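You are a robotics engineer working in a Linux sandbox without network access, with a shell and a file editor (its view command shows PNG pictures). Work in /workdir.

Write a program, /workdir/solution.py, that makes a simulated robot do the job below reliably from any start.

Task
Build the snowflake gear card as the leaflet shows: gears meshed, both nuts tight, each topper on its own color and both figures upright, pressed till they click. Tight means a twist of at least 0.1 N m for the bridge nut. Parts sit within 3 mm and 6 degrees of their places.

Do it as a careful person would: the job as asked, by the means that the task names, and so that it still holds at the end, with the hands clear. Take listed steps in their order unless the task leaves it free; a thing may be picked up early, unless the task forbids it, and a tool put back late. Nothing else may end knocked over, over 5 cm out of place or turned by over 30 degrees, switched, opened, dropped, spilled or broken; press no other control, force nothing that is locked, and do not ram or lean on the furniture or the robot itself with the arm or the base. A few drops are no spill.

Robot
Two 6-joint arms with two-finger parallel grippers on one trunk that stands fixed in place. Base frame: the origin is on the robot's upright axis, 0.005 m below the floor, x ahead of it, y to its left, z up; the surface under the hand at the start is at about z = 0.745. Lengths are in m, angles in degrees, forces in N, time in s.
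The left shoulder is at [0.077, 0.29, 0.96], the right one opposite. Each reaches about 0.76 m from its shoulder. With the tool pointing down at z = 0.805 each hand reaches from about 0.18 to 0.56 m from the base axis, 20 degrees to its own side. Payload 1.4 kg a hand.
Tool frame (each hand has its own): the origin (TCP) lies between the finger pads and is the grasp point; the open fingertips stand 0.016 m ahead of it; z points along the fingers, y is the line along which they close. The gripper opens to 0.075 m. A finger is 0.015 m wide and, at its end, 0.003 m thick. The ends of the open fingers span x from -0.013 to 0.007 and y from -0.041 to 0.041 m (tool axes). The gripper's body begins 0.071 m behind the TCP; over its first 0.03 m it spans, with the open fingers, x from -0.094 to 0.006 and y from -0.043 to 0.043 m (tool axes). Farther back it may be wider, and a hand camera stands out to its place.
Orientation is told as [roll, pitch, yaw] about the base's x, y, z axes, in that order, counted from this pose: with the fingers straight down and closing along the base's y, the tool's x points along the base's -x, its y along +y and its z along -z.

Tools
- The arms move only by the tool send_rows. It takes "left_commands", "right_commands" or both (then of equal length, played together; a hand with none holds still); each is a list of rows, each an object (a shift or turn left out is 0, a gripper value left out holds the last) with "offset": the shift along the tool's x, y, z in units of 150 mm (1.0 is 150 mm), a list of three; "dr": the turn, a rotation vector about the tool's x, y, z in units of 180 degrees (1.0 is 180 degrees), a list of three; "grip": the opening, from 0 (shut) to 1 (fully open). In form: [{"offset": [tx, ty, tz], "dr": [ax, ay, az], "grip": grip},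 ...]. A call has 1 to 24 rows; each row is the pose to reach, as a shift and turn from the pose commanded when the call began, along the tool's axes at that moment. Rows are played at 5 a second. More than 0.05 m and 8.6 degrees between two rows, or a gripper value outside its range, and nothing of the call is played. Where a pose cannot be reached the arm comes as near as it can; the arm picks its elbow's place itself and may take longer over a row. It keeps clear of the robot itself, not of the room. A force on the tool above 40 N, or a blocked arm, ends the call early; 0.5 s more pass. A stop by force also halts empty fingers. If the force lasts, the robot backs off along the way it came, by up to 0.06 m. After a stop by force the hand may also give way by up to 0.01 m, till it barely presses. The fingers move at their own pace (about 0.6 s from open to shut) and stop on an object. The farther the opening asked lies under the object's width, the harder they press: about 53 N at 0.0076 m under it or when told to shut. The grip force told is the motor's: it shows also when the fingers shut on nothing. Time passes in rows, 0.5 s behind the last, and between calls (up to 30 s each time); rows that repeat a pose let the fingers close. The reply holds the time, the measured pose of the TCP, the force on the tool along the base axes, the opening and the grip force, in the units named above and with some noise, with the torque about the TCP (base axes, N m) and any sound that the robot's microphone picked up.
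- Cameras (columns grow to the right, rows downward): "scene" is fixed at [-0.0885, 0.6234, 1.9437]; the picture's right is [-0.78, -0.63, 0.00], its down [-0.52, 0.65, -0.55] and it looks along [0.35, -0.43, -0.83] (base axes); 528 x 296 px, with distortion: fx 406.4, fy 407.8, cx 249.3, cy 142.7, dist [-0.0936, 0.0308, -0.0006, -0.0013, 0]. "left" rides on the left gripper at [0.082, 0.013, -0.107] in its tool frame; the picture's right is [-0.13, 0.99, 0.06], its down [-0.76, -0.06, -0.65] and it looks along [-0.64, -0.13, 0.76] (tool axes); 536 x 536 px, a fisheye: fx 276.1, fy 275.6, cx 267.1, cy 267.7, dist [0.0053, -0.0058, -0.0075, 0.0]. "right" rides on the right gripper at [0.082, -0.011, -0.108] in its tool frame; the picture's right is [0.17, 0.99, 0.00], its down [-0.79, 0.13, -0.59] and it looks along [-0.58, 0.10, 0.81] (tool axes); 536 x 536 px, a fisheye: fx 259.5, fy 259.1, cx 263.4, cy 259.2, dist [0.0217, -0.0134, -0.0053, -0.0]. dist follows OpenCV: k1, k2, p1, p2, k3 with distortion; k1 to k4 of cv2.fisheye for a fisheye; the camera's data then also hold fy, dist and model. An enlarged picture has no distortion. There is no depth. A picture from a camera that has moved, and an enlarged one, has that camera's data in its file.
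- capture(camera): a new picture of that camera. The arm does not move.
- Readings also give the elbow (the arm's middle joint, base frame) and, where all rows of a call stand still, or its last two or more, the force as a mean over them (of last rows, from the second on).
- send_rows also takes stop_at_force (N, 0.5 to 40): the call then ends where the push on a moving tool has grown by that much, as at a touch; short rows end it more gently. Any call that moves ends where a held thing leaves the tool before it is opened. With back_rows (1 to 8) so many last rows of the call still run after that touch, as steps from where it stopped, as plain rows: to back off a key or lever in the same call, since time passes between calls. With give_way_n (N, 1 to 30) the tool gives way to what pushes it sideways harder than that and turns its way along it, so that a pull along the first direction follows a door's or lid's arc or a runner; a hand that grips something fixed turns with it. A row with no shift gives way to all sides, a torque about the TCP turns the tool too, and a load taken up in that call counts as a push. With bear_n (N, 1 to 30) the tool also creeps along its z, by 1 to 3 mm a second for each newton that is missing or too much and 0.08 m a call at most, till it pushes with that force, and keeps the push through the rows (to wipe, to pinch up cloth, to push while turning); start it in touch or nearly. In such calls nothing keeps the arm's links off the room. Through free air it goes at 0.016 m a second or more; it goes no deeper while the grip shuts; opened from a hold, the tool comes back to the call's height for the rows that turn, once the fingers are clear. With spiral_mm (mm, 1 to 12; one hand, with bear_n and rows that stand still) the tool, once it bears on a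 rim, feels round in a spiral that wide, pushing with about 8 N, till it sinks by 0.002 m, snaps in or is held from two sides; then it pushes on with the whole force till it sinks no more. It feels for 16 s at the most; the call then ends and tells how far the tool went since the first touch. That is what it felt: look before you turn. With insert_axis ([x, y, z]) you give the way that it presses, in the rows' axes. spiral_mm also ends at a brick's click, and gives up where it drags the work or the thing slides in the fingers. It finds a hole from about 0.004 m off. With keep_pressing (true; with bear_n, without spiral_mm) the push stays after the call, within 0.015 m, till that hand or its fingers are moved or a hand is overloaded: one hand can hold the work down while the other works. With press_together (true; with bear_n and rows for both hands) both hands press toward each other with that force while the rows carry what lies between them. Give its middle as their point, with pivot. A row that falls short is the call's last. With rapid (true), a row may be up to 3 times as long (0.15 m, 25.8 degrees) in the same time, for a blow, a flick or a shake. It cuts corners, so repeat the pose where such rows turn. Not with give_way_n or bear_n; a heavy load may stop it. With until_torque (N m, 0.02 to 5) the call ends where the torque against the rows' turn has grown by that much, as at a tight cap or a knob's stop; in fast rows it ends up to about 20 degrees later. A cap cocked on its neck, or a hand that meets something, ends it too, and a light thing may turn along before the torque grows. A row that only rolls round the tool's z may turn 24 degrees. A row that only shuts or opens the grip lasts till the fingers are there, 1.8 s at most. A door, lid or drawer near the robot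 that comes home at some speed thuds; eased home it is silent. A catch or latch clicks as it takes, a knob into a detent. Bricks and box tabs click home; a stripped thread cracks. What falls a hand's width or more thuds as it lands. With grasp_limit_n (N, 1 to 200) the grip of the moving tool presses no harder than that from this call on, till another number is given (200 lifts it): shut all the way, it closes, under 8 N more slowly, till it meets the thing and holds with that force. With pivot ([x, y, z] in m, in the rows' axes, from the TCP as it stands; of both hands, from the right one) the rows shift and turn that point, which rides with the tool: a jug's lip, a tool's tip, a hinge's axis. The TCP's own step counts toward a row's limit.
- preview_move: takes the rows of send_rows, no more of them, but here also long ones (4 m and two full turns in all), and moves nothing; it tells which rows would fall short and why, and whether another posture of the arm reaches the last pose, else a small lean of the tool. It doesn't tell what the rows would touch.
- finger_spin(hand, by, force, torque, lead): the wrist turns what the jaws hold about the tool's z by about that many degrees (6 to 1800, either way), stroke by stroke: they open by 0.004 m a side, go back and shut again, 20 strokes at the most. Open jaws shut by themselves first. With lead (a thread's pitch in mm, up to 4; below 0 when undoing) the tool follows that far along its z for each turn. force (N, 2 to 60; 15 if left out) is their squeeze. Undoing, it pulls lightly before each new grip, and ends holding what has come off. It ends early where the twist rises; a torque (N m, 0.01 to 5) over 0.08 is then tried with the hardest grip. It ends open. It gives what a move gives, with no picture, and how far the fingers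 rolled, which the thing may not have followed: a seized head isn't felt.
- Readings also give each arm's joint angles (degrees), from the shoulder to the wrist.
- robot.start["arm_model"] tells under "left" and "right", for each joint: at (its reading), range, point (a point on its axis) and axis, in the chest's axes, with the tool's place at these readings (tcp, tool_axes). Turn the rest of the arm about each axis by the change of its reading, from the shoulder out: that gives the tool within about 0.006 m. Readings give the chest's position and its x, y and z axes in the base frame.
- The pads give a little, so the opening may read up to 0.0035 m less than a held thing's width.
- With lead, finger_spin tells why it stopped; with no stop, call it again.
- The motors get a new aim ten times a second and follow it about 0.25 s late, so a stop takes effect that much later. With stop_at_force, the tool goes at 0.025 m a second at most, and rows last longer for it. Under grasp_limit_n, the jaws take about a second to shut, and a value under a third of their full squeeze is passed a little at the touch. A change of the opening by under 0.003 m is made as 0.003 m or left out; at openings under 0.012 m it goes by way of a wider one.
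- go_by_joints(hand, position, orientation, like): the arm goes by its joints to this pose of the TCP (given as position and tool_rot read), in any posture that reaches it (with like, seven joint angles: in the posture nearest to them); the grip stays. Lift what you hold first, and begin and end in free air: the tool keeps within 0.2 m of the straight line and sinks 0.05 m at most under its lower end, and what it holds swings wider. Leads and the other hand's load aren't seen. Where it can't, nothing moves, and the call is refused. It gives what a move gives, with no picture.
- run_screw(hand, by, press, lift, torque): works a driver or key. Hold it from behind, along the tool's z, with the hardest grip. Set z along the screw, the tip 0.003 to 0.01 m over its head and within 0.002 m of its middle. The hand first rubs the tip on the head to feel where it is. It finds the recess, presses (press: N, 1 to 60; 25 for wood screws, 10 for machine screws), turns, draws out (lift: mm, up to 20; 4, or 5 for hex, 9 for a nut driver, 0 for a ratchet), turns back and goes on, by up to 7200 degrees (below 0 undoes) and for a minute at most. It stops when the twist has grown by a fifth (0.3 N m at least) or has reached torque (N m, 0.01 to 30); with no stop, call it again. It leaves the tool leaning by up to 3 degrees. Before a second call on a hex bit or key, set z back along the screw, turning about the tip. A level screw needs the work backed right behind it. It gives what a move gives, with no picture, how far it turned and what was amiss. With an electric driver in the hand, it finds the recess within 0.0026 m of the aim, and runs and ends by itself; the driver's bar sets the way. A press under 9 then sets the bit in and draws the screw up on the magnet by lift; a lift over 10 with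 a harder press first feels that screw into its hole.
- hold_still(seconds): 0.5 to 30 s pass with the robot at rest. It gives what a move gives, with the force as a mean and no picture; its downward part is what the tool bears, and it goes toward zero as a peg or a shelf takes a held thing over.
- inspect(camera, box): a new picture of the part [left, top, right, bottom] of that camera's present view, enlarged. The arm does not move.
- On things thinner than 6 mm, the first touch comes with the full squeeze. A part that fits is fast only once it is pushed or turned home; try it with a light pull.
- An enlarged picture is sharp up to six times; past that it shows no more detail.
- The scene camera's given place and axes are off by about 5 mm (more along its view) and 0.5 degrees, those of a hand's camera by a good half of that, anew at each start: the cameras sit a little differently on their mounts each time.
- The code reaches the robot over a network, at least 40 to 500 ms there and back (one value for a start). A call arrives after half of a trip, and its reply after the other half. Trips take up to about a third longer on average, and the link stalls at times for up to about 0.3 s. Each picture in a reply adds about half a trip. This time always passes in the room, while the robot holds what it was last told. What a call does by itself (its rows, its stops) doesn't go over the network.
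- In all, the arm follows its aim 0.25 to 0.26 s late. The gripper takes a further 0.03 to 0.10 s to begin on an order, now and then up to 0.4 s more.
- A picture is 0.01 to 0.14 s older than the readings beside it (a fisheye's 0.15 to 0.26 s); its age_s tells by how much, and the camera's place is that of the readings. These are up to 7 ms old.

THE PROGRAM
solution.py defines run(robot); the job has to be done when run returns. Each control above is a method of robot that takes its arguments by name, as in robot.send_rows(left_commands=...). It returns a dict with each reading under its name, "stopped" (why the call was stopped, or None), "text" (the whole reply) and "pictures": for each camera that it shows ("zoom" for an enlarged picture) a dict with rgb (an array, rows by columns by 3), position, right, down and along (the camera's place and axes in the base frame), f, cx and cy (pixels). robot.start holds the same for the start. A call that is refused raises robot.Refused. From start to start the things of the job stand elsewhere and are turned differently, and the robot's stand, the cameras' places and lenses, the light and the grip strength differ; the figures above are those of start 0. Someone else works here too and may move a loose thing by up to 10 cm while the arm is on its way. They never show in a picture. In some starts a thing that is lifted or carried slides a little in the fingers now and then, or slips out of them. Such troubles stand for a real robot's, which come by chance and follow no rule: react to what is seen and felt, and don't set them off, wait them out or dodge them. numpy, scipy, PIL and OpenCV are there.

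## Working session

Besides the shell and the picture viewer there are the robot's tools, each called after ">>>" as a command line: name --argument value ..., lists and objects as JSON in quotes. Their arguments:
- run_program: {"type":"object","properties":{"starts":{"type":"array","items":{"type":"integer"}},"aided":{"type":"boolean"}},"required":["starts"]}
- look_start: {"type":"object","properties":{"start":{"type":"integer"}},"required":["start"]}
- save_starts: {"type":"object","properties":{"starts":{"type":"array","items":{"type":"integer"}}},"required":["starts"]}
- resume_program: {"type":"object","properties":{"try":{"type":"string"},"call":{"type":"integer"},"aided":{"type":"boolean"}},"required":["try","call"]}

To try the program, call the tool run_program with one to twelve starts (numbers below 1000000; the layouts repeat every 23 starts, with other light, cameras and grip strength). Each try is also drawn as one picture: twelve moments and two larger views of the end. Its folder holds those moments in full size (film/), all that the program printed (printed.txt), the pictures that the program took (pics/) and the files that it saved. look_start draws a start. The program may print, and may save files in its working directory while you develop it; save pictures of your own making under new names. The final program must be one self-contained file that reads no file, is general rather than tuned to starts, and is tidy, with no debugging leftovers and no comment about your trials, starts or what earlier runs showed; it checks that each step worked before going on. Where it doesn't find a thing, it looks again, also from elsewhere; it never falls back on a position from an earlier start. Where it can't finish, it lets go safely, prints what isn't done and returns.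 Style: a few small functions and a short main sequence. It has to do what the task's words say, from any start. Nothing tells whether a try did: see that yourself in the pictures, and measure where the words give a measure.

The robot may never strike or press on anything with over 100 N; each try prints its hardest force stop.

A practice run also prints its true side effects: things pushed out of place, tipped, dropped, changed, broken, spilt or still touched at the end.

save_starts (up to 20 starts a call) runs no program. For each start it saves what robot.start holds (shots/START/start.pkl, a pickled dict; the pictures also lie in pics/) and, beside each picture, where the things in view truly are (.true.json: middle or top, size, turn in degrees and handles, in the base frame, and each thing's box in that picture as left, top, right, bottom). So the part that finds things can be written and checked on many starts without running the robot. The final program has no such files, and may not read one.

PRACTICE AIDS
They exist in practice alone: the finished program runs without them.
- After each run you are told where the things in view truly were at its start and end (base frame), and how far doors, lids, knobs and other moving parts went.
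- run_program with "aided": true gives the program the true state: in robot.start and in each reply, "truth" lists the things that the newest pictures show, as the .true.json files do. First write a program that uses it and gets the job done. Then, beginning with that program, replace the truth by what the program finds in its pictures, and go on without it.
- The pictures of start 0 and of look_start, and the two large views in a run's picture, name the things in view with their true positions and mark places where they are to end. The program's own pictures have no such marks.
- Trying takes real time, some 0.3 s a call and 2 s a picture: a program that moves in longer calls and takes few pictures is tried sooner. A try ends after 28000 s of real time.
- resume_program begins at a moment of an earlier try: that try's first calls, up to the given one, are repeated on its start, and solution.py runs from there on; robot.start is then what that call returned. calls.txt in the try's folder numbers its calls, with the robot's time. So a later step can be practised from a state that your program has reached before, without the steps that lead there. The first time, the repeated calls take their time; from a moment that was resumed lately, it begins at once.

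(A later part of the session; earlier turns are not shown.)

```bash
cd /workdir; cat src/e_bench.py src/f_plan.py
```

```text
# ---------------------------------------------------------------- the work place

def hand_points(arm, opening):
    """Points on the fingers, the gripper's body and the camera, in the tool's frame."""
    points = []
    for z in (15, 11, 6, 0, -8, -18, -30, -45, -60):
        back, thick = np.interp(z, (-60, 15), (-60, -3)), np.interp(z, (-70, -47, -19, 11), (25, 21, 9.5, 3))
        points += [(x, side * (opening / 2 + y), z) for x in np.linspace(back, 7, 4) for y in (0, thick) for side in (1, -1)]
    for z, half in ((-71, 43), (-130, 48)):
        points += itertools.product((6, -44, -94), (-half, 0, half), [z])
    points += itertools.product((-10, -80), (-35, 35), (-180, -240))
    ball = np.array([way for way in itertools.product((-1, 0, 1), repeat=3) if any(way)])
    return np.vstack([points, apply(arm.mount, -12 * Z) + 25 * ball / norm(ball, axis=1, keepdims=True)])


def gap(points, solid):
    """How far points lie outside an upright cylinder (x, y, radius, foot, top), stretched by a half length and width."""
    x, y, radius, foot, top, *stretch = solid
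    flat = abs(points[..., :2] - (x, y)) - (stretch or 0)
    side = norm(np.maximum(flat, 0), axis=-1) + np.minimum(flat.max(-1), 0) - radius
    return np.maximum(side, np.maximum(foot - points[..., 2], points[..., 2] - top))


def body_gap(arm, poses):
    """How far a hand stays from the robot's mounting plate and shoulders, truly and as the robot reads it."""
    q = arm.solve(hand_pose((240, 100 * arm.side, 800), 0, 0))
    misread = max(0, (arm.true_pose(q) - arm.chain(q, False))[0, 3])
    balls = apply_each(poses, np.array([(-11, 18, -53), (-11, -18, -53), (-73, 38, -72), (-73, -38, -72), apply(arm.mount, -20 * Z)]))
    solids = [(0, 0, 0, 800, PLATE_TOP, PLATE_FRONT - 13 + misread, 520), (60, 300, 62, 800, 1000), (60, -300, 62, 800, 1000)]
    return np.min([gap(balls, solid) - (62, 62, 42, 42, 38) for solid in solids], (0, -1))


def parking_pose(arm):
    return hand_pose((300, 420 * arm.side, 960), 25 * DEG * arm.side, 0)


def overview_pose(arm, step=0):
    return hand_pose((400 + 10 * step, (60 - 10 * step) * arm.side, 930), -25 * DEG * arm.side, 20 * DEG)


class Bench:
    """The arms, the card and the parts, as far as they are known."""

    def __init__(self, robot):
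        self.robot, self.arms, self.working = robot, [Arm(robot, "left"), Arm(robot, "right")], None
        self.card, self.unit = None, 1.3
        self.board, self.leaflet, self.mishaps = None, None, 0
        self.loose, self.built, self.load = [], {}, None      # built: each fitted part's pose on the card
        self.arms[0].partner, self.arms[1].partner = self.arms[::-1]

    def from_leaflet(self, points):
        """How far points lie beside the leaflet, and how far in front of it."""
        foot, half = self.leaflet or (self.card @ frame(Y * 150), 285)
        local = apply(inv(foot @ frame(Y * -8, X * -15 * DEG)), points)
        return abs(local[..., 0]) - half, -local[..., 1]

    def elbow_room(self, arm, poses, opening=75):
        """How far the hand keeps off the leaflet and the robot's body at each pose."""
        leaflet = np.maximum(*self.from_leaflet(apply_each(poses, hand_points(arm, opening)))).min(-1)
        return np.minimum(leaflet + 5, body_gap(arm, poses))

    def clearance(self, points, but=None):
        """How far each set of points stays from all things but one. It may brush the board."""
        plane, solids = self.board
        low = points[..., 2] < plane[2, 3] + 65
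        near, gaps = points[low], np.full(low.shape, 20.)
        found = [gap(apply(inv(plane), near) + 3.5 * Z, solid) for solid in solids] + [near[:, 2] - plane[2, 3] + 9.5]
        for part in [Part(CARD, self.card), *self.loose, *self.built]:
            if part is not but:
                close = abs(near[:, :2] - part.pose[:2, 3]).max(1) < (170 if part.kind in (CARD, STRIP) else 45)
                found[0][close] = np.minimum(found[0][close], part.gap(near[close], self.unit))
        gaps[low] = np.min(found, 0)
        return gaps.min(-1)

    def park(self, arm):
        self.swing(arm, parking_pose(arm))

    def swing(self, arm, pose, load=np.zeros((0, 3)), **options):
        """Moves the hand, and the points of its load, over all things and round the leaflet and the robot's body."""
        body = np.vstack([hand_points(arm, max(arm.width, options.get("opening", 0))), load])

        def dodge(step):
            step = raised(step, max(0, self.card[2, 3] + self.headroom() - apply(step, body)[:, 2].min()))
            beside, in_front = self.from_leaflet(apply(step, body))
            back = np.max((10 - in_front)[beside < 25], initial=0)
            forth = max(0, 15 - body_gap(arm, step), *(PLATE_FRONT + 10 - apply(step, load)[:, 0]))
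            return frame(X * forth - self.card[:3, 1] * back) @ step

        arm.swing(pose, dodge if self.card is not None else np.array, **options)

    def headroom(self):
        return 12 + self.unit * (33 if any(part.kind is TOPPER for part in self.built) else 23)

    def travel(self, arm, pose, **options):
        if self.working not in (None, arm):
            self.park(self.working)
        self.working = arm
        self.swing(arm, pose, **options)

    def nearest_arm(self, point):
        return min(self.arms, key=lambda arm: norm(arm.shoulder - point))

    def overlook(self, arm, point, distance, turn=0, lean=0, ahead=8 * DEG):
        """Points the camera at a point, from as near the given lean and turn (from the arm's direction) as it can."""
        toward = np.arctan2(*(point - arm.shoulder)[1::-1])
        sight = frame(-arm.mount[:3, 3] * (1, 0, 1) - distance * np.array([-np.sin(ahead), 0, np.cos(ahead)]))
        changes = sorted(itertools.product(range(-90, 91, 10), range(-50, 60, 5)), key=lambda c: np.hypot(c[0] / 2, c[1]))
        poses = np.array([hand_pose(point, toward + turn + a * DEG, lean + b * DEG) for a, b in changes]) @ sight
        poses = poses[(arm.margin(poses) > 3 * DEG) & (self.elbow_room(arm, poses) > 10)
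                      & (apply_each(poses, hand_points(arm, 75))[..., 2].min(-1) > self.card[2, 3] + 50)]
        if not len(poses):
            raise Trouble("no place to look from")
        self.travel(arm, poses[past_plate(point - 20 * X, (poses @ arm.mount)[:, :3, 3]).argmax()], opening=75)

    def card_in_view(self, shot):
        """The card's edges that no part hides in a picture."""
        if self.load:
            self.load.part.pose = self.load.arm.pose @ self.load.held
        points = apply(self.card, CARD.edges[:, None, :3] * self.unit)
        rays = points + (shot.pose[:3, 3] - points) * np.linspace(0, .8, 50)[:, None] ** 2
        hidden = np.zeros(len(points), bool)
        for part in [*self.loose, *self.built]:
            close = norm(rays - part.pose[:3, 3], axis=2).min(1) < (part.kind.radius + part.kind.height) * self.unit
            hidden[close] |= part.gap(rays[close], self.unit).min(1) < 2
        return Shape([CARD.edges[~hidden]])

    def see_card(self, arm):
        """Takes the card's pose anew from where the arm stands. Tells whether it was seen."""
        shot, fits = arm.look(), []
        edges = self.card_in_view(shot)
        for reaches, known in (((6,), True), ((24, 16, 12, 8), True), ((24, 16, 12, 8), False)):
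            guess = inv(shot.pose) @ self.card if known else card_guess(shot, self.unit)
            fits.append(fit(shot, edges, guess, self.unit, reaches + (4, 2, 2), (9, 9, 3, .02, .02, .1)))
            if fits[-1][1] > .9:
                break
        seen, share = max(fits, key=lambda found: found[1])
        LOG("  card %.2f %d" % (share, len(fits)), (inv(self.card) @ shot.pose @ seen)[:3, 3], "tilt %.1f" % (tilt(shot.pose @ seen) / DEG))
        if share > .65:
            self.card = shot.pose @ seen
            for part, place in self.built.items():
                part.pose = self.card @ place
        return share > .65

    def find_card(self, arm):
        if not self.see_card(arm):
            raise Trouble("the card is not to be seen")

    def add(self, part, place):
        self.loose.remove(part)
        self.built[part], part.pose = place, self.card @ place

    def lacking(self, kind):
        return kind.count - sum(part.kind is kind for part in self.built)

    def wanted(self):
        return [kind for kind in KINDS if self.lacking(kind)]

    def spot(self, shot, point, radius):
        """The loose parts that a picture shows around a point."""
        hints = [(match, kind, pose) for match, kind, pose in leads(shot, self.wanted(), frame(point), radius, self.unit)
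                 if max(self.from_leaflet(pose[:3, 3])) > 0
                 and not any(part.kind is kind and same_place(part, Part(kind, pose), self.unit) for part in self.built)]
        return recognise(shot, hints, self.unit)

    def learn(self, parts):
        """Notes parts. Of several in one place the first counts, with the fullest colour, since gloss pales it."""
        known = []
        for part in (parts := parts + self.loose):
            if not any(same_place(part, other, self.unit) for other in known):
                part.tint = max((other.tint for other in parts if other.kind is part.kind and same_place(part, other, self.unit)), key=abs)
                known.append(part)
        self.loose = known


def survey(bench, turn=0):
    """Looks the table over, piece by piece."""
    views = []
    for arm in bench.arms:
        for n, u in enumerate((70, 210, 350)):
            for v in (-190, -55, 80, 210)[::(-1) ** n]:
                point = apply(bench.card, (-u * arm.side, v, 2))
                with contextlib.suppress(Trouble):
                    bench.overlook(arm, point, 300, turn)
                    views.append((arm.zoom(point, 105), point))
    if bench.board is None:
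        plane = raised(bench.card, -4.65 * bench.unit)
        field = edge_map([shot for shot, _ in views], plane)
        foot, half = find_leaflet(field)
        bench.board, bench.leaflet = (plane, find_board(field)), (plane @ foot, half)
    bench.learn(sorted((part for view in views for part in bench.spot(*view, 135)), key=lambda part: -part.merit))
    LOG("SURVEY", [(p.kind.name, p.colour) for p in bench.loose if p.merit < .1], {k.name: n for k in bench.wanted() if (n := sum(p.kind is k for p in [*bench.loose, *bench.built]) - k.count)}, [p.colour for p in bench.loose if p.colour])


def calibrate(bench):
    """Finds the card, and from many views of it its size and how each arm truly moves."""
    for arm in bench.arms:
        arm.resync(arm.solve(parking_pose(arm)))
    views = []
    for arm in bench.arms:
        shots = []
        for n, (u, distance, turn, lean, ahead) in enumerate(CARD_VIEWS):
            if bench.card is None:
                bench.travel(arm, overview_pose(arm, n))
            else:
                point = apply(bench.card, X * u * arm.side)
                bench.overlook(arm, point, distance, turn * DEG * arm.side, lean * DEG, ahead * DEG)
            shots.append(shot := arm.look())
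            guesses = [card_guess(shot, bench.unit)] + ([] if bench.card is None else [inv(shot.pose) @ bench.card])
            seen, share = max((fit(shot, CARD, guess, bench.unit, (24, 16, 12, 8, 4, 2, 2))
                               for guess in guesses), key=lambda found: found[1])
            if share > .6 and tilt(shot.pose @ seen) < 12 * DEG:
                views.append((shot, seen))
                bench.card = frame((shot.pose @ seen)[:3, 3], Z * yaw(shot.pose @ seen))
        find_fingers(arm, shots)
    if len(views) < len(CARD_VIEWS):
        raise Trouble("the card is not to be seen")
    bench.card, bench.unit, misses = solve_errors(bench.arms, views, bench.unit)
    LOG("CALIBRATED", bench.unit, bench.card[:3, 3], len(views), np.sort(misses)[[len(misses) // 2, -3, -1]])
    if np.percentile(misses, 80) > 4:
        raise Trouble("the views of the card disagree")


CARD_VIEWS = [(0, 300, 0, 20, 10), (0, 280, 0, 0, 5), (-60, 260, 50, 0, 10), (-60, 240, -50, 0, 10), (-90, 220, 0, 0, 20),
              (-60, 200, 30, 25, 22), (-20, 200, 0, 30, 20), (20, 210, -20, 35, 18), (-40, 210, -50, 30, 15),
              (-60, 240, -80, 15, 10), (-80, 240, 80, 10, 10), (30, 240, 20, 20, 15)]



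# ---------------------------------------------------------------- choosing grips

LEANS = np.arange(-45, 46, 5) * DEG
LEAN_COSTS = ((LEANS / DEG - 10) / 15) ** 2
EVASIONS = [(0, 0), (2.5, 0), (2.5, 8), (2.5, -8)]  # mm higher, degrees of roll
PLAY = 3.5       # mm between each open finger and the part
PAD_GIVE = 1.7   # mm by which the opening reads less than a held part's width
STOP_COST = 4    # the cost of putting a part down and taking it anew
TIGHT_SPOT = 70  # the cost of a pose in which the hand may graze something


@functools.lru_cache(None)
def grips(kind, unit):
    """Poses of the hand in a part's frame, by hold and by lean and evasion; and what speaks against each."""
    poses, costs = [], []
    fussy = 2.5 if kind in (STRIP, MAN, MUG) else 1
    for (x, y, z, heading, _, cost), (lean, lean_cost), (rise, roll) in itertools.product(kind.holds, zip(LEANS, LEAN_COSTS), EVASIONS):
        contact = min(2 + lean / DEG / 8, 7)
        corner = max((edge - contact) * np.sin(lean) for edge in (-3, 7))
        poses.append(hand_pose((x * unit, y * unit, z * unit + corner + rise), heading, lean, roll * DEG) @ frame((-contact, 0, -15)))
        costs.append(cost + fussy * (lean_cost + .6 * rise + 2.5 * abs(roll)))
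    return np.reshape(poses, (len(kind.holds), -1, 4, 4)), np.reshape(costs, (len(kind.holds), -1))


def awkwardness(bench, arm, poses, part=None):
    """What speaks against each pose of a hand that is around a part, or shut; infinite where it is impossible."""
    opening = part.kind.holds[:, 4].max() * bench.unit + 2 * PLAY if part else 0
    margin = np.minimum(arm.margin(poses), arm.margin(raised(poses, 40)))
    cost, usable = np.full(margin.shape, np.inf), margin > DEG
    poses = poses[usable]
    q, air = arm.solve_roughly(poses) / DEG, np.minimum(bench.elbow_room(arm, poses, opening), body_gap(arm, raised(poses, 30)))
    room = bench.clearance(apply_each(poses, hand_points(arm, opening)), part)
    in_sight = past_plate(poses[:, :3, 3] - 12 * X, raised(poses @ arm.mount, 30)[:, :3, 3])
    posture = (6 * DEG / margin[usable]) ** 2 + ((q[:, [0, 4, 5]] / (80, 45, 150)) ** 2).sum(1) + (np.minimum(q[:, 2] + 25, 0) / 12) ** 2
    limits = (20 / air + 12 * (arm.margin(frame((15, 0, 40)) @ poses) < 0)) * (1 + bench.mishaps)
    crowding = 6 * np.clip(1 - room / 5.5, 0, 2) ** 2 + TIGHT_SPOT * (room < -1)
    cost[usable] = np.where((air > .5) & (room > -3) & in_sight, posture + limits + crowding, np.inf)
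    return cost


def grip_costs(bench, part, pose):
    """The awkwardness of each arm's grips on a part at a pose."""
    return np.array([awkwardness(bench, arm, pose @ grips(part.kind, bench.unit)[0], part) for arm in bench.arms])


def carry_costs(bench, part, taking, setting):
    """What speaks against carrying a part by each grip. A round part may be set down turned any way."""
    if part.kind in GEARS:
        setting = np.max([np.roll(setting, n, 1) for n in (-1, 0, 1)], 0)
    if part.kind.period < np.pi:
        setting = setting.min(1, keepdims=True)
    return grips(part.kind, bench.unit)[1] + taking + setting


def best_grip(bench, part, goal):
    """The best way to carry a part to a goal: cost, arm, the hand's pose in the part's frame, the part's width there."""
    costs = carry_costs(bench, part, grip_costs(bench, part, part.pose), grip_costs(bench, part, goal))
    change = 4 * bench.mishaps * np.random.default_rng(bench.mishaps).random((*costs.shape[:2], 1))
    side, hold, lean = np.unravel_index((costs + change).argmin(), costs.shape)
    return costs.min(), bench.arms[side], grips(part.kind, bench.unit)[0][hold, lean], part.kind.holds[hold, 4] * bench.unit


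def free_places(bench, part):
    """Poses at which there is room for a part, its middle well on the board."""
    plane, (board, *_) = bench.board
    grid = np.array(list(itertools.product(range(-160, 161, 8), range(-40, 41, 8), [1])))
    places = plane @ [frame((u, v, 0), Z * turn) for u in range(-330, 331, 30) for v in range(-190, 111, 30)
                      if gap(np.array([u, v, 0]), (*board[:3], -99, 99, *board[5:])) < -35
                      for turn in (HEADINGS[u // 30 % 2::2] if part.kind.period > np.pi else [0])]
    footprints = apply_each(places, grid[Part(part.kind, frame()).gap(grid, bench.unit) < 10])
    free = (bench.clearance(footprints, part) > 3) & (bench.from_leaflet(footprints)[1].min(1) > 10)
    return np.random.default_rng(len(bench.loose)).permutation(places[free & (footprints[..., 0].min(1) > PLATE_FRONT + 10)])


def best_stop(bench, part, goal=None):
    """The best place to put a part down, out of the way or as the first of one or two stops before a goal: cost, pose."""
    def leg(taking, setting):
        return carry_costs(bench, part, taking, setting).min()

    here = grip_costs(bench, part, part.pose)
    ideal = np.zeros_like(here)
    there = ideal if goal is None else grip_costs(bench, part, goal)
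    if goal is not None and leg(here, there) <= leg(here, ideal) + leg(ideal, there) + 2 * STOP_COST:
        return np.inf, None
    places = free_places(bench, part)[:150 if part.kind is STRIP else 60]
    stops = [grip_costs(bench, part, place) for place in places]
    costs = np.array([leg(here, stop) + STOP_COST for stop in stops])
    last = np.array([leg(stop, there) for stop in stops])
    costs += [min(direct, *(leg(stop, stops[n]) + STOP_COST + last[n] for n in last.argsort()[:20]))
              for stop, direct in zip(stops, last)]
    return min([(np.inf, None), *zip(costs, places)], key=lambda stop: stop[0])


def neighbours(bench, part, rises):
    """The other loose parts, nearest first, by their gap to this one when it is raised: (gap, part)."""
    points = apply(part.pose, part.kind.edges[:, :3] * bench.unit)[:, None] + np.outer(rises, Z)
    return sorted(((other.gap(points, bench.unit).min(), other) for other in bench.loose if other is not part), key=lambda found: found[0])


def widest_stroke(bench, arm, nut):
    """A grip on a nut from which it can be turned clockwise a long way, and how far that is."""
    poses, ways = grips(NUT, bench.unit)[0][:, ::len(EVASIONS)], []
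    costs = awkwardness(bench, arm, nut.pose @ poses, nut) + LEAN_COSTS
    for steps in range(3, 13):
        worst = np.max([np.roll(costs, n, 0) for n in range(steps + 1)], 0)
        ways.append((worst.min() + 60 / steps, poses.reshape(-1, 4, 4)[worst.argmin()], steps * HEADINGS[1]))
    cost, grip, span = min(ways, key=lambda way: way[0])
    LOG("STROKE PLAN %.1f" % cost, "lean %.0f span %.0f" % (np.arcsin(-grip[2, 0]) / DEG, span / DEG))
    if cost == np.inf:
        raise Trouble("the nut is out of reach")
    return grip, span


def holding_pose(bench, arm, swept):
    """Where on the card shut fingertips can hold it down, away from the points that the other hand sweeps."""
    poses = np.array([hand_pose(np.array([-arm.side * u, -38, 0]) * bench.unit, heading, lean) @ frame((-6, 0, -15))
                      for u in (45, 90) for heading in HEADINGS for lean in LEANS])
    room = KDTree(swept).query(apply_each(bench.card @ poses, hand_points(arm, 0)))[0].min(-1)
    costs = awkwardness(bench, arm, bench.card @ poses) + np.resize(LEAN_COSTS, len(poses)) + (60 / room) ** 4 + abs(poses[:, 0, 3]) / 30
    LOG("HOLD PLAN %.1f" % costs.min(), poses[costs.argmin()][:3, 3], "room %.0f" % room[costs.argmin()])
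    if costs.min() == np.inf:
        raise Trouble("the card cannot be held")
    return poses[costs.argmin()]
```

```bash
cd /workdir; cat src/g_handle.py src/h_main.py
```

```text
# ---------------------------------------------------------------- handling parts

def unseen_turn(kind, pose):
    """The share of a pose's turn after which a part of that kind looks the same."""
    return yaw(pose) - (kind.period and wrap(yaw(pose), kind.period))


def track(bench, arm, part, least=.55):
    """Corrects a part's pose by a close look. Tells whether it was there."""
    kind, unit, before = part.kind, bench.unit, part.pose
    plane = before @ frame(kind.mark * unit)
    shot = arm.look() if kind is STRIP else arm.zoom(plane[:3, 3], kind.radius * unit + 14)
    level = frame(plane[:3, 3], Z * yaw(plane)) @ frame(-kind.mark * unit)
    fits = [fit(shot, BETWEEN_FINGERS.get(kind, kind), inv(shot.pose) @ guess, unit, reaches + (8, 5, 3, 2), (4, 4, 3, lean, lean, .1))
            for guess, lean in ((before, .06), (level, .004)) for reaches in ((), (16, 12), (32, 24, 16, 12))]
    fits = [(shot.pose @ seen, share) for seen, share in fits]
    if max(share for _, share in fits) < kind.bars[1] + .12:
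        hints = [pose for on in (plane, frame(plane[:3, 3])) for _, _, pose in leads(shot, [kind], on, 50, unit)[:2]]
        fits += [found for found in (settle(shot, kind, pose, unit) for pose in hints) if same_place(part, Part(kind, found[0]), unit)]
    pose, share = max(fits, key=lambda found: found[1] - tilt(found[0]) / 4)
    LOG("  track %.2f %d" % (share, len(fits)), (pose - before)[:3, 3], rotvec(inv(before) @ pose) / DEG, "tilt %.1f" % (tilt(pose) / DEG))
    SHOW(shot, kind, inv(shot.pose) @ pose)
    if share < least:
        return False
    part.pose = pose @ frame(turn=-Z * unseen_turn(kind, inv(before) @ pose))
    return True


class Load:
    """A part in a hand. `held` is its pose in the hand, `seat` the pose that it is meant for on the card."""

    def __init__(self, bench, arm, part, held, seat):
        self.bench, self.arm, self.part, self.held, self.seat = bench, arm, part, held, seat
        self.arm.clicked = False

    def hand(self, height=0, turn=0, aside=0j):
        """Where the hand is when the part is that far off its seat."""
        return self.bench.card @ frame((aside.real, aside.imag, height)) @ self.seat @ frame(turn=Z * turn) @ inv(self.held)

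    def offset(self):
        """How far the part is off its seat: height, turn, aside."""
        pose = inv(self.bench.card) @ self.arm.pose @ self.held
        x, y, z = (pose - self.seat)[:3, 3]
        return z, yaw(inv(self.seat) @ pose), x + 1j * y

    def move(self, steps, **options):
        """Moves the part through offsets from its seat."""
        self.arm.follow([self.arm.solve(self.hand(*step)) for step in steps], **options)
        LOG("   at", np.array([self.offset()[2].real, self.offset()[2].imag, self.offset()[0]]), self.arm.twist)

    def look(self):
        """Sees how the part sits in the hand."""
        self.part.pose = self.arm.pose @ self.held
        if self.arm.width < 5 or not track(self.bench, self.arm, self.part, .33):
            raise Trouble("the part is not in the hand as it should be")
        self.held = inv(self.arm.pose) @ self.part.pose
        LOG("  seen", (inv(self.bench.card) @ self.part.pose - self.seat)[:3, 3], rotvec(inv(self.bench.card @ self.seat) @ self.part.pose) / DEG)

    def carry(self, height):
        """Carries the part to that height over its seat, turned the way that suits the arm best."""
        bench, kind = self.bench, self.part.kind
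        step = 5 * DEG if kind in (SPACER, NUT, TOPPER) else kind.period
        seats = self.seat @ np.array([frame(turn=Z * angle) for angle in np.arange(0, 2 * np.pi - .01, step)])
        costs = awkwardness(bench, self.arm, bench.card @ seats @ inv(self.held), self.part)
        LOG("  carry %.1f" % costs.min())
        if costs.min() == np.inf:
            raise Trouble("the part's place is out of reach")
        self.seat = seats[costs.argmin()]
        bench.travel(self.arm, self.hand(height), load=apply(self.held, kind.edges[::4, :3] * (1, 1, 0) * bench.unit))

    def lift(self):
        self.arm.lift(30)
        self.look()

    def let_go(self):
        """Opens the hand. Tells whether the part is then seen between the fingers."""
        self.part.pose, self.bench.load = self.arm.pose @ self.held, None
        self.arm.grip(self.arm.width + 2 * PLAY + 2)
        return track(self.bench, self.arm, self.part)


def on_pin(bench, part, goal):
    """Whether a part is well down on the pin at its goal."""
    x, y, z = (part.pose - goal)[:3, 3]
    return np.hypot(x, y) < 6 and z < part.kind.slide.mean() * bench.unit


def sight(bench, arm, part):
    """Looks at a loose part. If it is no longer there, forgets it and looks around that place."""
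    if not track(bench, arm, part):
        bench.loose.remove(part)
        point = np.r_[apply(part.pose, part.kind.mark * bench.unit)[:2], bench.card[2, 3] + 2]
        bench.overlook(arm, point, 300)
        bench.learn(bench.spot(arm.zoom(point, 120), point, 150))
        raise Trouble("the part is not where it was")


def examine(bench, part):
    arm = bench.nearest_arm(part.pose[:3, 3])
    bench.overlook(arm, part.pose[:3, 3], 210, lean=10 * DEG, ahead=15 * DEG)
    if Part(CARD, bench.card).gap(part.pose[:3, 3], bench.unit) < 40:
        bench.see_card(arm)
    sight(bench, arm, part)


def straddle(bench, arm, part, grip, width):
    """Brings the open fingers down round a part; narrows them where they land on a neighbour."""
    height, snug, bias = (part.kind.height - part.kind.holds[0, 2]) * bench.unit + 9, width + 2 * PLAY, np.zeros(3)
    roomy = snug + 2 * np.clip(bench.clearance(apply(part.pose @ grip, hand_points(arm, snug + 8)), part) - 1, 0, 4)
    bench.travel(arm, raised(part.pose @ grip, height + 14), opening=roomy + 20)
    sight(bench, arm, part)
    arm.glide(raised(part.pose @ grip, height), opening=roomy)
    for opening in (snug, snug - 2, snug - 3, snug - 3):
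        arm.lower(part.pose @ grip, height, bias)
        if not track(bench, arm, part, .4) or norm(rotvec(inv(arm.pose) @ part.pose @ grip)) > 12 * DEG:
            raise Trouble("the part has moved")
        miss = (arm.pose - part.pose @ grip)[:3, 3]
        if norm(miss / (2.5, 2.5, 3.2 if part.kind is STRIP else 1.5)) < 1:
            return
        if miss[2] > 1.2:
            arm.grip(opening)
        bias, height = bias - .6 * np.clip(miss, -3, 3), max(5, miss[2] + 3)


def take(bench, part, goal):
    """Grips a part in a way that suits its goal."""
    cost, arm, grip, width = best_grip(bench, part, goal)
    LOG("PICK", part.kind.name, part.colour, "%.1f" % cost, arm.name, "lean %.0f roll %.0f" % (np.arcsin(-grip[2, 0]) / DEG, grip[2, 1] / DEG), part.pose[:3, 3])
    if cost == np.inf:
        raise Trouble("the part cannot be taken")
    straddle(bench, arm, part, grip, width)
    arm.grip(0)
    LOG("  gripped %.1f of %.1f" % (arm.width, width), (arm.pose - part.pose @ grip)[:3, 3])
    if abs(arm.width + PAD_GIVE - width) > 4:
        raise Trouble("the fingers missed the part")
    held = inv(arm.pose) @ part.pose
    squared = frame(Z * 10, np.cross(Y, held[:3, 2]) * held[1, 2]) @ frame(Z * -10)    # the jaws straighten what they hold
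    bench.load = Load(bench, arm, part, squared @ held, inv(bench.card) @ goal)
    return bench.load


def put_down(load):
    """Sets a held part down at a free place."""
    load.carry(25)
    with contextlib.suppress(Trouble):
        load.look()
    load.arm.lower(load.hand(), 25, -2 * Z)
    load.let_go()
    load.arm.lift(40)


def relay(bench, part, place):
    if place is None:
        raise Trouble("there is no way to move the " + part.kind.name)
    load = take(bench, part, place)
    load.lift()
    put_down(load)


def set_aside(bench, part):
    examine(bench, part)
    relay(bench, part, best_stop(bench, part)[1])


def seek(bench, kind, colour, goal):
    """A loose part of a kind and colour, near a goal. If none is known: looks again, also under the strip."""
    for turn in (50, -50, 0, None):
        if parts := [part for part in bench.loose if part.kind is kind and part.doubt(colour) < .15]:
            parts.sort(key=lambda part: part.off_colour(colour) if colour else -part.merit)
            return min(parts[:1 if colour else bench.lacking(kind)], key=lambda part: norm((part.pose - goal)[:3, 3]))
        if turn is None:
            raise LookupError(f"the {kind.name} is nowhere to be seen")
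        for strip in [part for part in bench.loose if part.kind is STRIP and not turn]:
            set_aside(bench, strip)
        survey(bench, turn * DEG)


def clear_the_way(bench, part, seat):
    """Moves what hems a part in, or the part itself, till one grip will take it to its seat."""
    for _ in range(5):
        examine(bench, part)
        if on_pin(bench, part, goal := bench.card @ seat):
            return
        if covers := [other for room, other in neighbours(bench, part, range(2, 25, 2)) if room < -1]:
            set_aside(bench, covers[0])
            continue
        direct = best_grip(bench, part, goal)[0]
        detour, stop = best_stop(bench, part, goal)
        LOG("WAY", part.kind.name, "%.1f %.1f" % (direct, detour))
        close = [other for room, other in neighbours(bench, part, [0]) if room < 30]
        if close and min(direct, detour) > TIGHT_SPOT:
            set_aside(bench, close[0])
        elif detour < direct:
            relay(bench, part, stop)
        else:
            return


def fetch(bench, part, seat):
    """Takes a part and carries it over its pin, unless it is on that already."""
    load = take(bench, part, bench.card @ seat)
    if on_pin(bench, part, bench.card @ seat):
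        load.seat = seat @ frame(turn=Z * unseen_turn(part.kind, inv(bench.card @ seat) @ part.pose))
    else:
        load.lift()
        load.carry(part.kind.slide[0] * bench.unit + 20)
        bench.find_card(load.arm)
        load.look()
    return load


def press_home(load, most):
    """Presses a part harder and harder, by that many newtons at the most, till it clicks. Tells whether it did."""
    for force in range(8, most + 1, 7):
        if load.arm.clicked:
            break
        with contextlib.suppress(Stopped):
            load.arm.press(force)
        LOG("   press", force, load.arm.clicked)
    load.arm.relax()
    return load.arm.clicked


def rub(load, height, middle, heading):
    """Rubs a part about, and turns it to and fro, on what holds it up."""
    kind, share = load.part.kind, np.arange(1, 23) / 22
    twist = kind.period / 2 if kind in GEARS else 1 * DEG if kind.period > np.pi else 3 * DEG
    sweeps = 4 * np.sin(4 * np.pi * share) * np.exp(1j * (np.pi * share + heading))
    load.move(zip(itertools.repeat(height - 5), twist * np.sin(2 * np.pi * share), middle + sweeps))


def slide_on(load):
    """Lowers a part over its pin. Where it is held up, rubs it about, and tries anew a little to the side."""
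    tip, foot = load.part.kind.slide * load.bench.unit
    height, bias = min(tip, load.offset()[0]), 0j

    def down():
        return load.offset()[0] < foot + 1.5

    def home():
        return press_home(load, min(36, 8 + attempt * (7 if down() else 2))) if load.part.kind in SNAPPING else down()

    for attempt in range(12):
        aim, top = .35 * attempt ** .5 * np.exp(2.4j * attempt), max(height, foot + 4) + 6
        load.arm.glide(load.hand(top, 0, aim + bias), 5)
        load.bench.find_card(load.arm)
        load.look()
        caught = down()                                   # the card has come up with the part
        load.move([(top + (foot - 1 - top) * share, 0, aim + bias) for share in np.r_[0, 0, eased(int((top - foot) / 2) + 3)]])
        height, _, aside = load.offset()
        if home() or caught and load.part.kind not in SNAPPING:
            LOG("  ON after", attempt, caught)
            return
        rub(load, height, aim, attempt)
        height, bias = load.offset()[0], .7 * bias + .35 * (aim - aside)
        if home():
            LOG("  ON after", attempt, "rubbed")
            return
    raise Trouble("the part does not go on")


def clear_hands(bench):
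    """Opens the hands where they are, lifts them and parks them."""
    for arm in bench.arms:
        with contextlib.suppress(Trouble):
            arm.relax()
            arm.grip(arm.width + 2 * PLAY + 2)
            arm.lift(40 * (arm.pose[2, 3] < 850))
    for arm in bench.arms:
        with contextlib.suppress(Trouble):
            bench.park(arm)
    bench.load = bench.working = None


def unload(load):
    """Gets rid of a part that is still held: leaves it on its pin if it is there, or else puts it down."""
    bench, part = load.bench, load.part
    part.pose = load.arm.pose @ load.held
    if load.arm.clicked and part.kind in SNAPPING:
        bench.add(part, load.seat)
    elif load.arm.width > 3 and not on_pin(bench, part, bench.card @ load.seat):
        places = free_places(bench, part)
        for place in places[awkwardness(bench, load.arm, places @ inv(load.held), part).argsort()[:9:2]]:
            with contextlib.suppress(Trouble):
                load.seat = inv(bench.card) @ place
                load.arm.lift(30 * (load.offset()[0] < 50))
                return put_down(load)


def recover(bench):
    """After a mishap: empties and clears the hands, and finds the card again."""
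    if bench.load:
        unload(bench.load)
    clear_hands(bench)
    for arm in bench.arms:
        with contextlib.suppress(Trouble):
            bench.travel(arm, overview_pose(arm), opening=75)
            return bench.find_card(arm)


# ---------------------------------------------------------------- tightening a nut

HOLDING_FORCE = 14    # N on the card
SEATING_TWIST = .13   # N m at which a stroke ends
TIGHT_TWIST = .2      # N m beyond the joints' friction


def hold_card(bench, arm, swept):
    pose = holding_pose(bench, arm, swept)
    bench.travel(arm, raised(bench.card @ pose, 40), opening=0)
    bench.find_card(arm)
    arm.lower(bench.card @ pose, 40, -Z)
    arm.press(HOLDING_FORCE)


def nut_height(load):
    """How high the nut between the open fingers stands over its seat."""
    bench, arm = load.bench, load.arm
    bench.find_card(arm)
    pose = bench.card @ bench.built[load.part]
    shot = arm.zoom(apply(pose, Z * 8), 26)
    seen, share = max((fit(shot, NUT, inv(shot.pose) @ pose, bench.unit, reaches + (8, 5, 3, 2), (.3, .3, 2, 1e-3, 1e-3, 1e-4))
                       for reaches in ((), (16, 12), (32, 24, 16, 12))), key=lambda found: found[1])
    height = (inv(bench.card @ load.seat) @ shot.pose @ seen)[2, 3]
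    LOG("  nut %.2f" % share, (inv(bench.card @ load.seat) @ shot.pose @ seen)[:3, 3], pose[:2, 3])
    if share < .4:
        SHOW(shot, NUT, seen)
        raise Trouble("the nut is not on its stud")
    bench.built[load.part] = raised(load.seat, height)
    return height


def pull_tight(load, span, friction):
    """Turns a seated nut on in small steps, as far as the stroke goes. Tells whether the twist was reached."""
    load.arm.partner.press(HOLDING_FORCE)
    height, turn, aside = load.offset()
    turn = wrap(turn + span / 2) - span / 2
    for angle in np.arange(turn, max(-span, turn - 36 * DEG), -3 * DEG):
        load.move([(height, angle, aside)])
        if load.arm.twist - friction > TIGHT_TWIST:
            return True
    return False


def run_down(load, span):
    """Turns a nut stroke by stroke till it is tight."""
    bench, arm, frictions = load.bench, load.arm, [.05]
    home, opening, shares = bench.card @ load.seat, arm.width, np.linspace(0, 1, round(span / HEADINGS[1]) + 1)
    for _ in range(int(12 * 2 * np.pi / span)):
        if not np.any(arm.partner.strain):
            arm.partner.press(HOLDING_FORCE)
        height = nut_height(load)
        homeward = np.clip((inv(bench.card) @ home - load.seat)[:2, 3], -4, 4) @ (1, 1j)
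        load.move([(height,)])
        arm.grip(0)
        options = {"rapid": True} if height > 2 else {"until_torque": SEATING_TWIST}
        try:
            load.move([(height - share, -span * share, homeward * share) for share in shares[1:]], **options)
            frictions.append(arm.twist)
        except Stopped:
            if pull_tight(load, span, np.median(frictions)):
                arm.grip(opening)
                return nut_height(load) < 1.5
        arm.grip(opening)
        turn = wrap(load.offset()[1] + span / 2) - span / 2
        load.move([(height, turn * share) for share in shares[-2::-1]], rapid=True)
    return False


# ---------------------------------------------------------------- the leaflet's steps

def accept(bench, part, seat):
    """Counts a part as fitted if it sits right on its pin; a nut may stand high yet. Tells whether it does."""
    off = inv(bench.card @ seat) @ part.pose
    right = on_pin(bench, part, bench.card @ seat) and tilt(off) < 5 * DEG and (part.kind is NUT or norm(off[:3, 3]) < 3)
    if right:
        bench.add(part, seat @ frame(Z * off[2, 3], Z * yaw(off)))
    return right


def fit_part(bench, kind, spot, height=0, turn=0, colour=None):
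    """Fetches a part and puts it on its pin at a spot of the card."""
    seat = frame(np.array([*spot, height]) * bench.unit, Z * turn)
    if any(part.kind is kind and norm((place - seat)[:2, 3]) < 5 for part, place in bench.built.items()):
        return
    part = seek(bench, kind, colour, bench.card @ seat)
    clear_the_way(bench, part, seat)
    if kind not in SNAPPING and accept(bench, part, seat):
        return
    load = fetch(bench, part, seat)
    slide_on(load)
    if kind in SNAPPING and load.arm.clicked:
        bench.add(part, load.seat)
    seen = load.let_go()
    LOG("  let go", was := part.pose) if 0 else (was := part.pose)
    seen = seen and bench.see_card(load.arm)
    LOG("  FREE", seen, (inv(bench.card @ load.seat) @ was)[:3, 3], rotvec(inv(bench.card @ load.seat) @ was) / DEG)
    load.arm.lift(40)
    if not (part in bench.built or seen and accept(bench, part, seat)):
        raise Trouble("the part does not sit right")


def fit_gear(bench, n):
    """Puts gear n on its pin, turned so that its teeth fall into the gaps of the one before."""
    turn = 0
    for part, seat in bench.built.items():
        if n and part.kind is GEARS[n - 1]:
            line = np.arctan2(*np.subtract(PINS[n], PINS[n - 1])[::-1])
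            turn = line + np.pi + (np.pi + (line - yaw(seat)) * TEETH[n - 1]) / TEETH[n]
    fit_part(bench, GEARS[n], PINS[n], turn=turn)


def tighten(bench, side):
    """Screws the nut on one side down, while the other hand holds the card."""
    arm = bench.arms[side]
    nut = next(part for part, seat in bench.built.items() if part.kind is NUT and seat[0, 3] * arm.side < 0)
    grip, span = widest_stroke(bench, arm, nut)
    seat = raised(bench.built[nut], NUT_SEAT * bench.unit - bench.built[nut][2, 3])
    load, opening = Load(bench, arm, nut, inv(grip), seat), NUT.holds[0, 4] * bench.unit + 13
    swept = np.vstack([apply(load.hand(0, turn), hand_points(arm, opening)) for turn in np.linspace(0, -span, 13)])
    hold_card(bench, arm.partner, swept)
    bench.swing(arm, raised(nut.pose @ grip, 30), opening=opening)
    bench.find_card(arm)
    arm.lower(nut.pose @ grip, 30)
    if not run_down(load, span):
        raise Trouble("the nut does not come tight on the strip")
    clear_hands(bench)


def leaflet_steps():
    """Each step's name, its function and that function's arguments."""
    sides = list(enumerate(["left", "right"]))
    return [*[(colour + " gear", fit_gear, n) for n, colour in enumerate(COLOURS)],
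            *[(side + " spacer", fit_part, SPACER, STUDS[n]) for n, side in sides],
            ("bridge strip", fit_part, STRIP, np.mean(STUDS, 0), SPACER.height),
            *[step for n, side in sides for step in ((side + " nut", fit_part, NUT, STUDS[n], NUT_SEAT),
                                                     (f"tightening the {side} nut", tighten, n))],
            *[(COLOURS[n] + " topper", fit_part, TOPPER, PINS[n], TOPPER_SEAT, 0, COLOURS[n]) for n in reversed(range(6))],
            ("gingerbread man", fit_part, MAN, PEGS[0]),
            ("mug", fit_part, MUG, PEGS[1])]


def persist(bench, tries, step, *arguments):
    """Does a step; after a mishap, tidies up and does it again."""
    for bench.mishaps in range(tries):
        try:
            return step(bench, *arguments)
        except Trouble:
            LOG("TROUBLE", bench.mishaps, TRACE())
            recover(bench)
            if bench.mishaps == tries - 1:
                raise


def run(robot):
    bench, to_do = Bench(robot), leaflet_steps()
    try:
        persist(bench, 3, calibrate)
        survey(bench)
        while to_do:
            persist(bench, 8, *to_do[0][1:])
            to_do.pop(0)
        print("The card is built.")
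    except (Trouble, LookupError) as trouble:
        print(f"Stopped: {trouble}. Not done: {', '.join(step[0] for step in to_do)}.")
    finally:
        clear_hands(bench)
```

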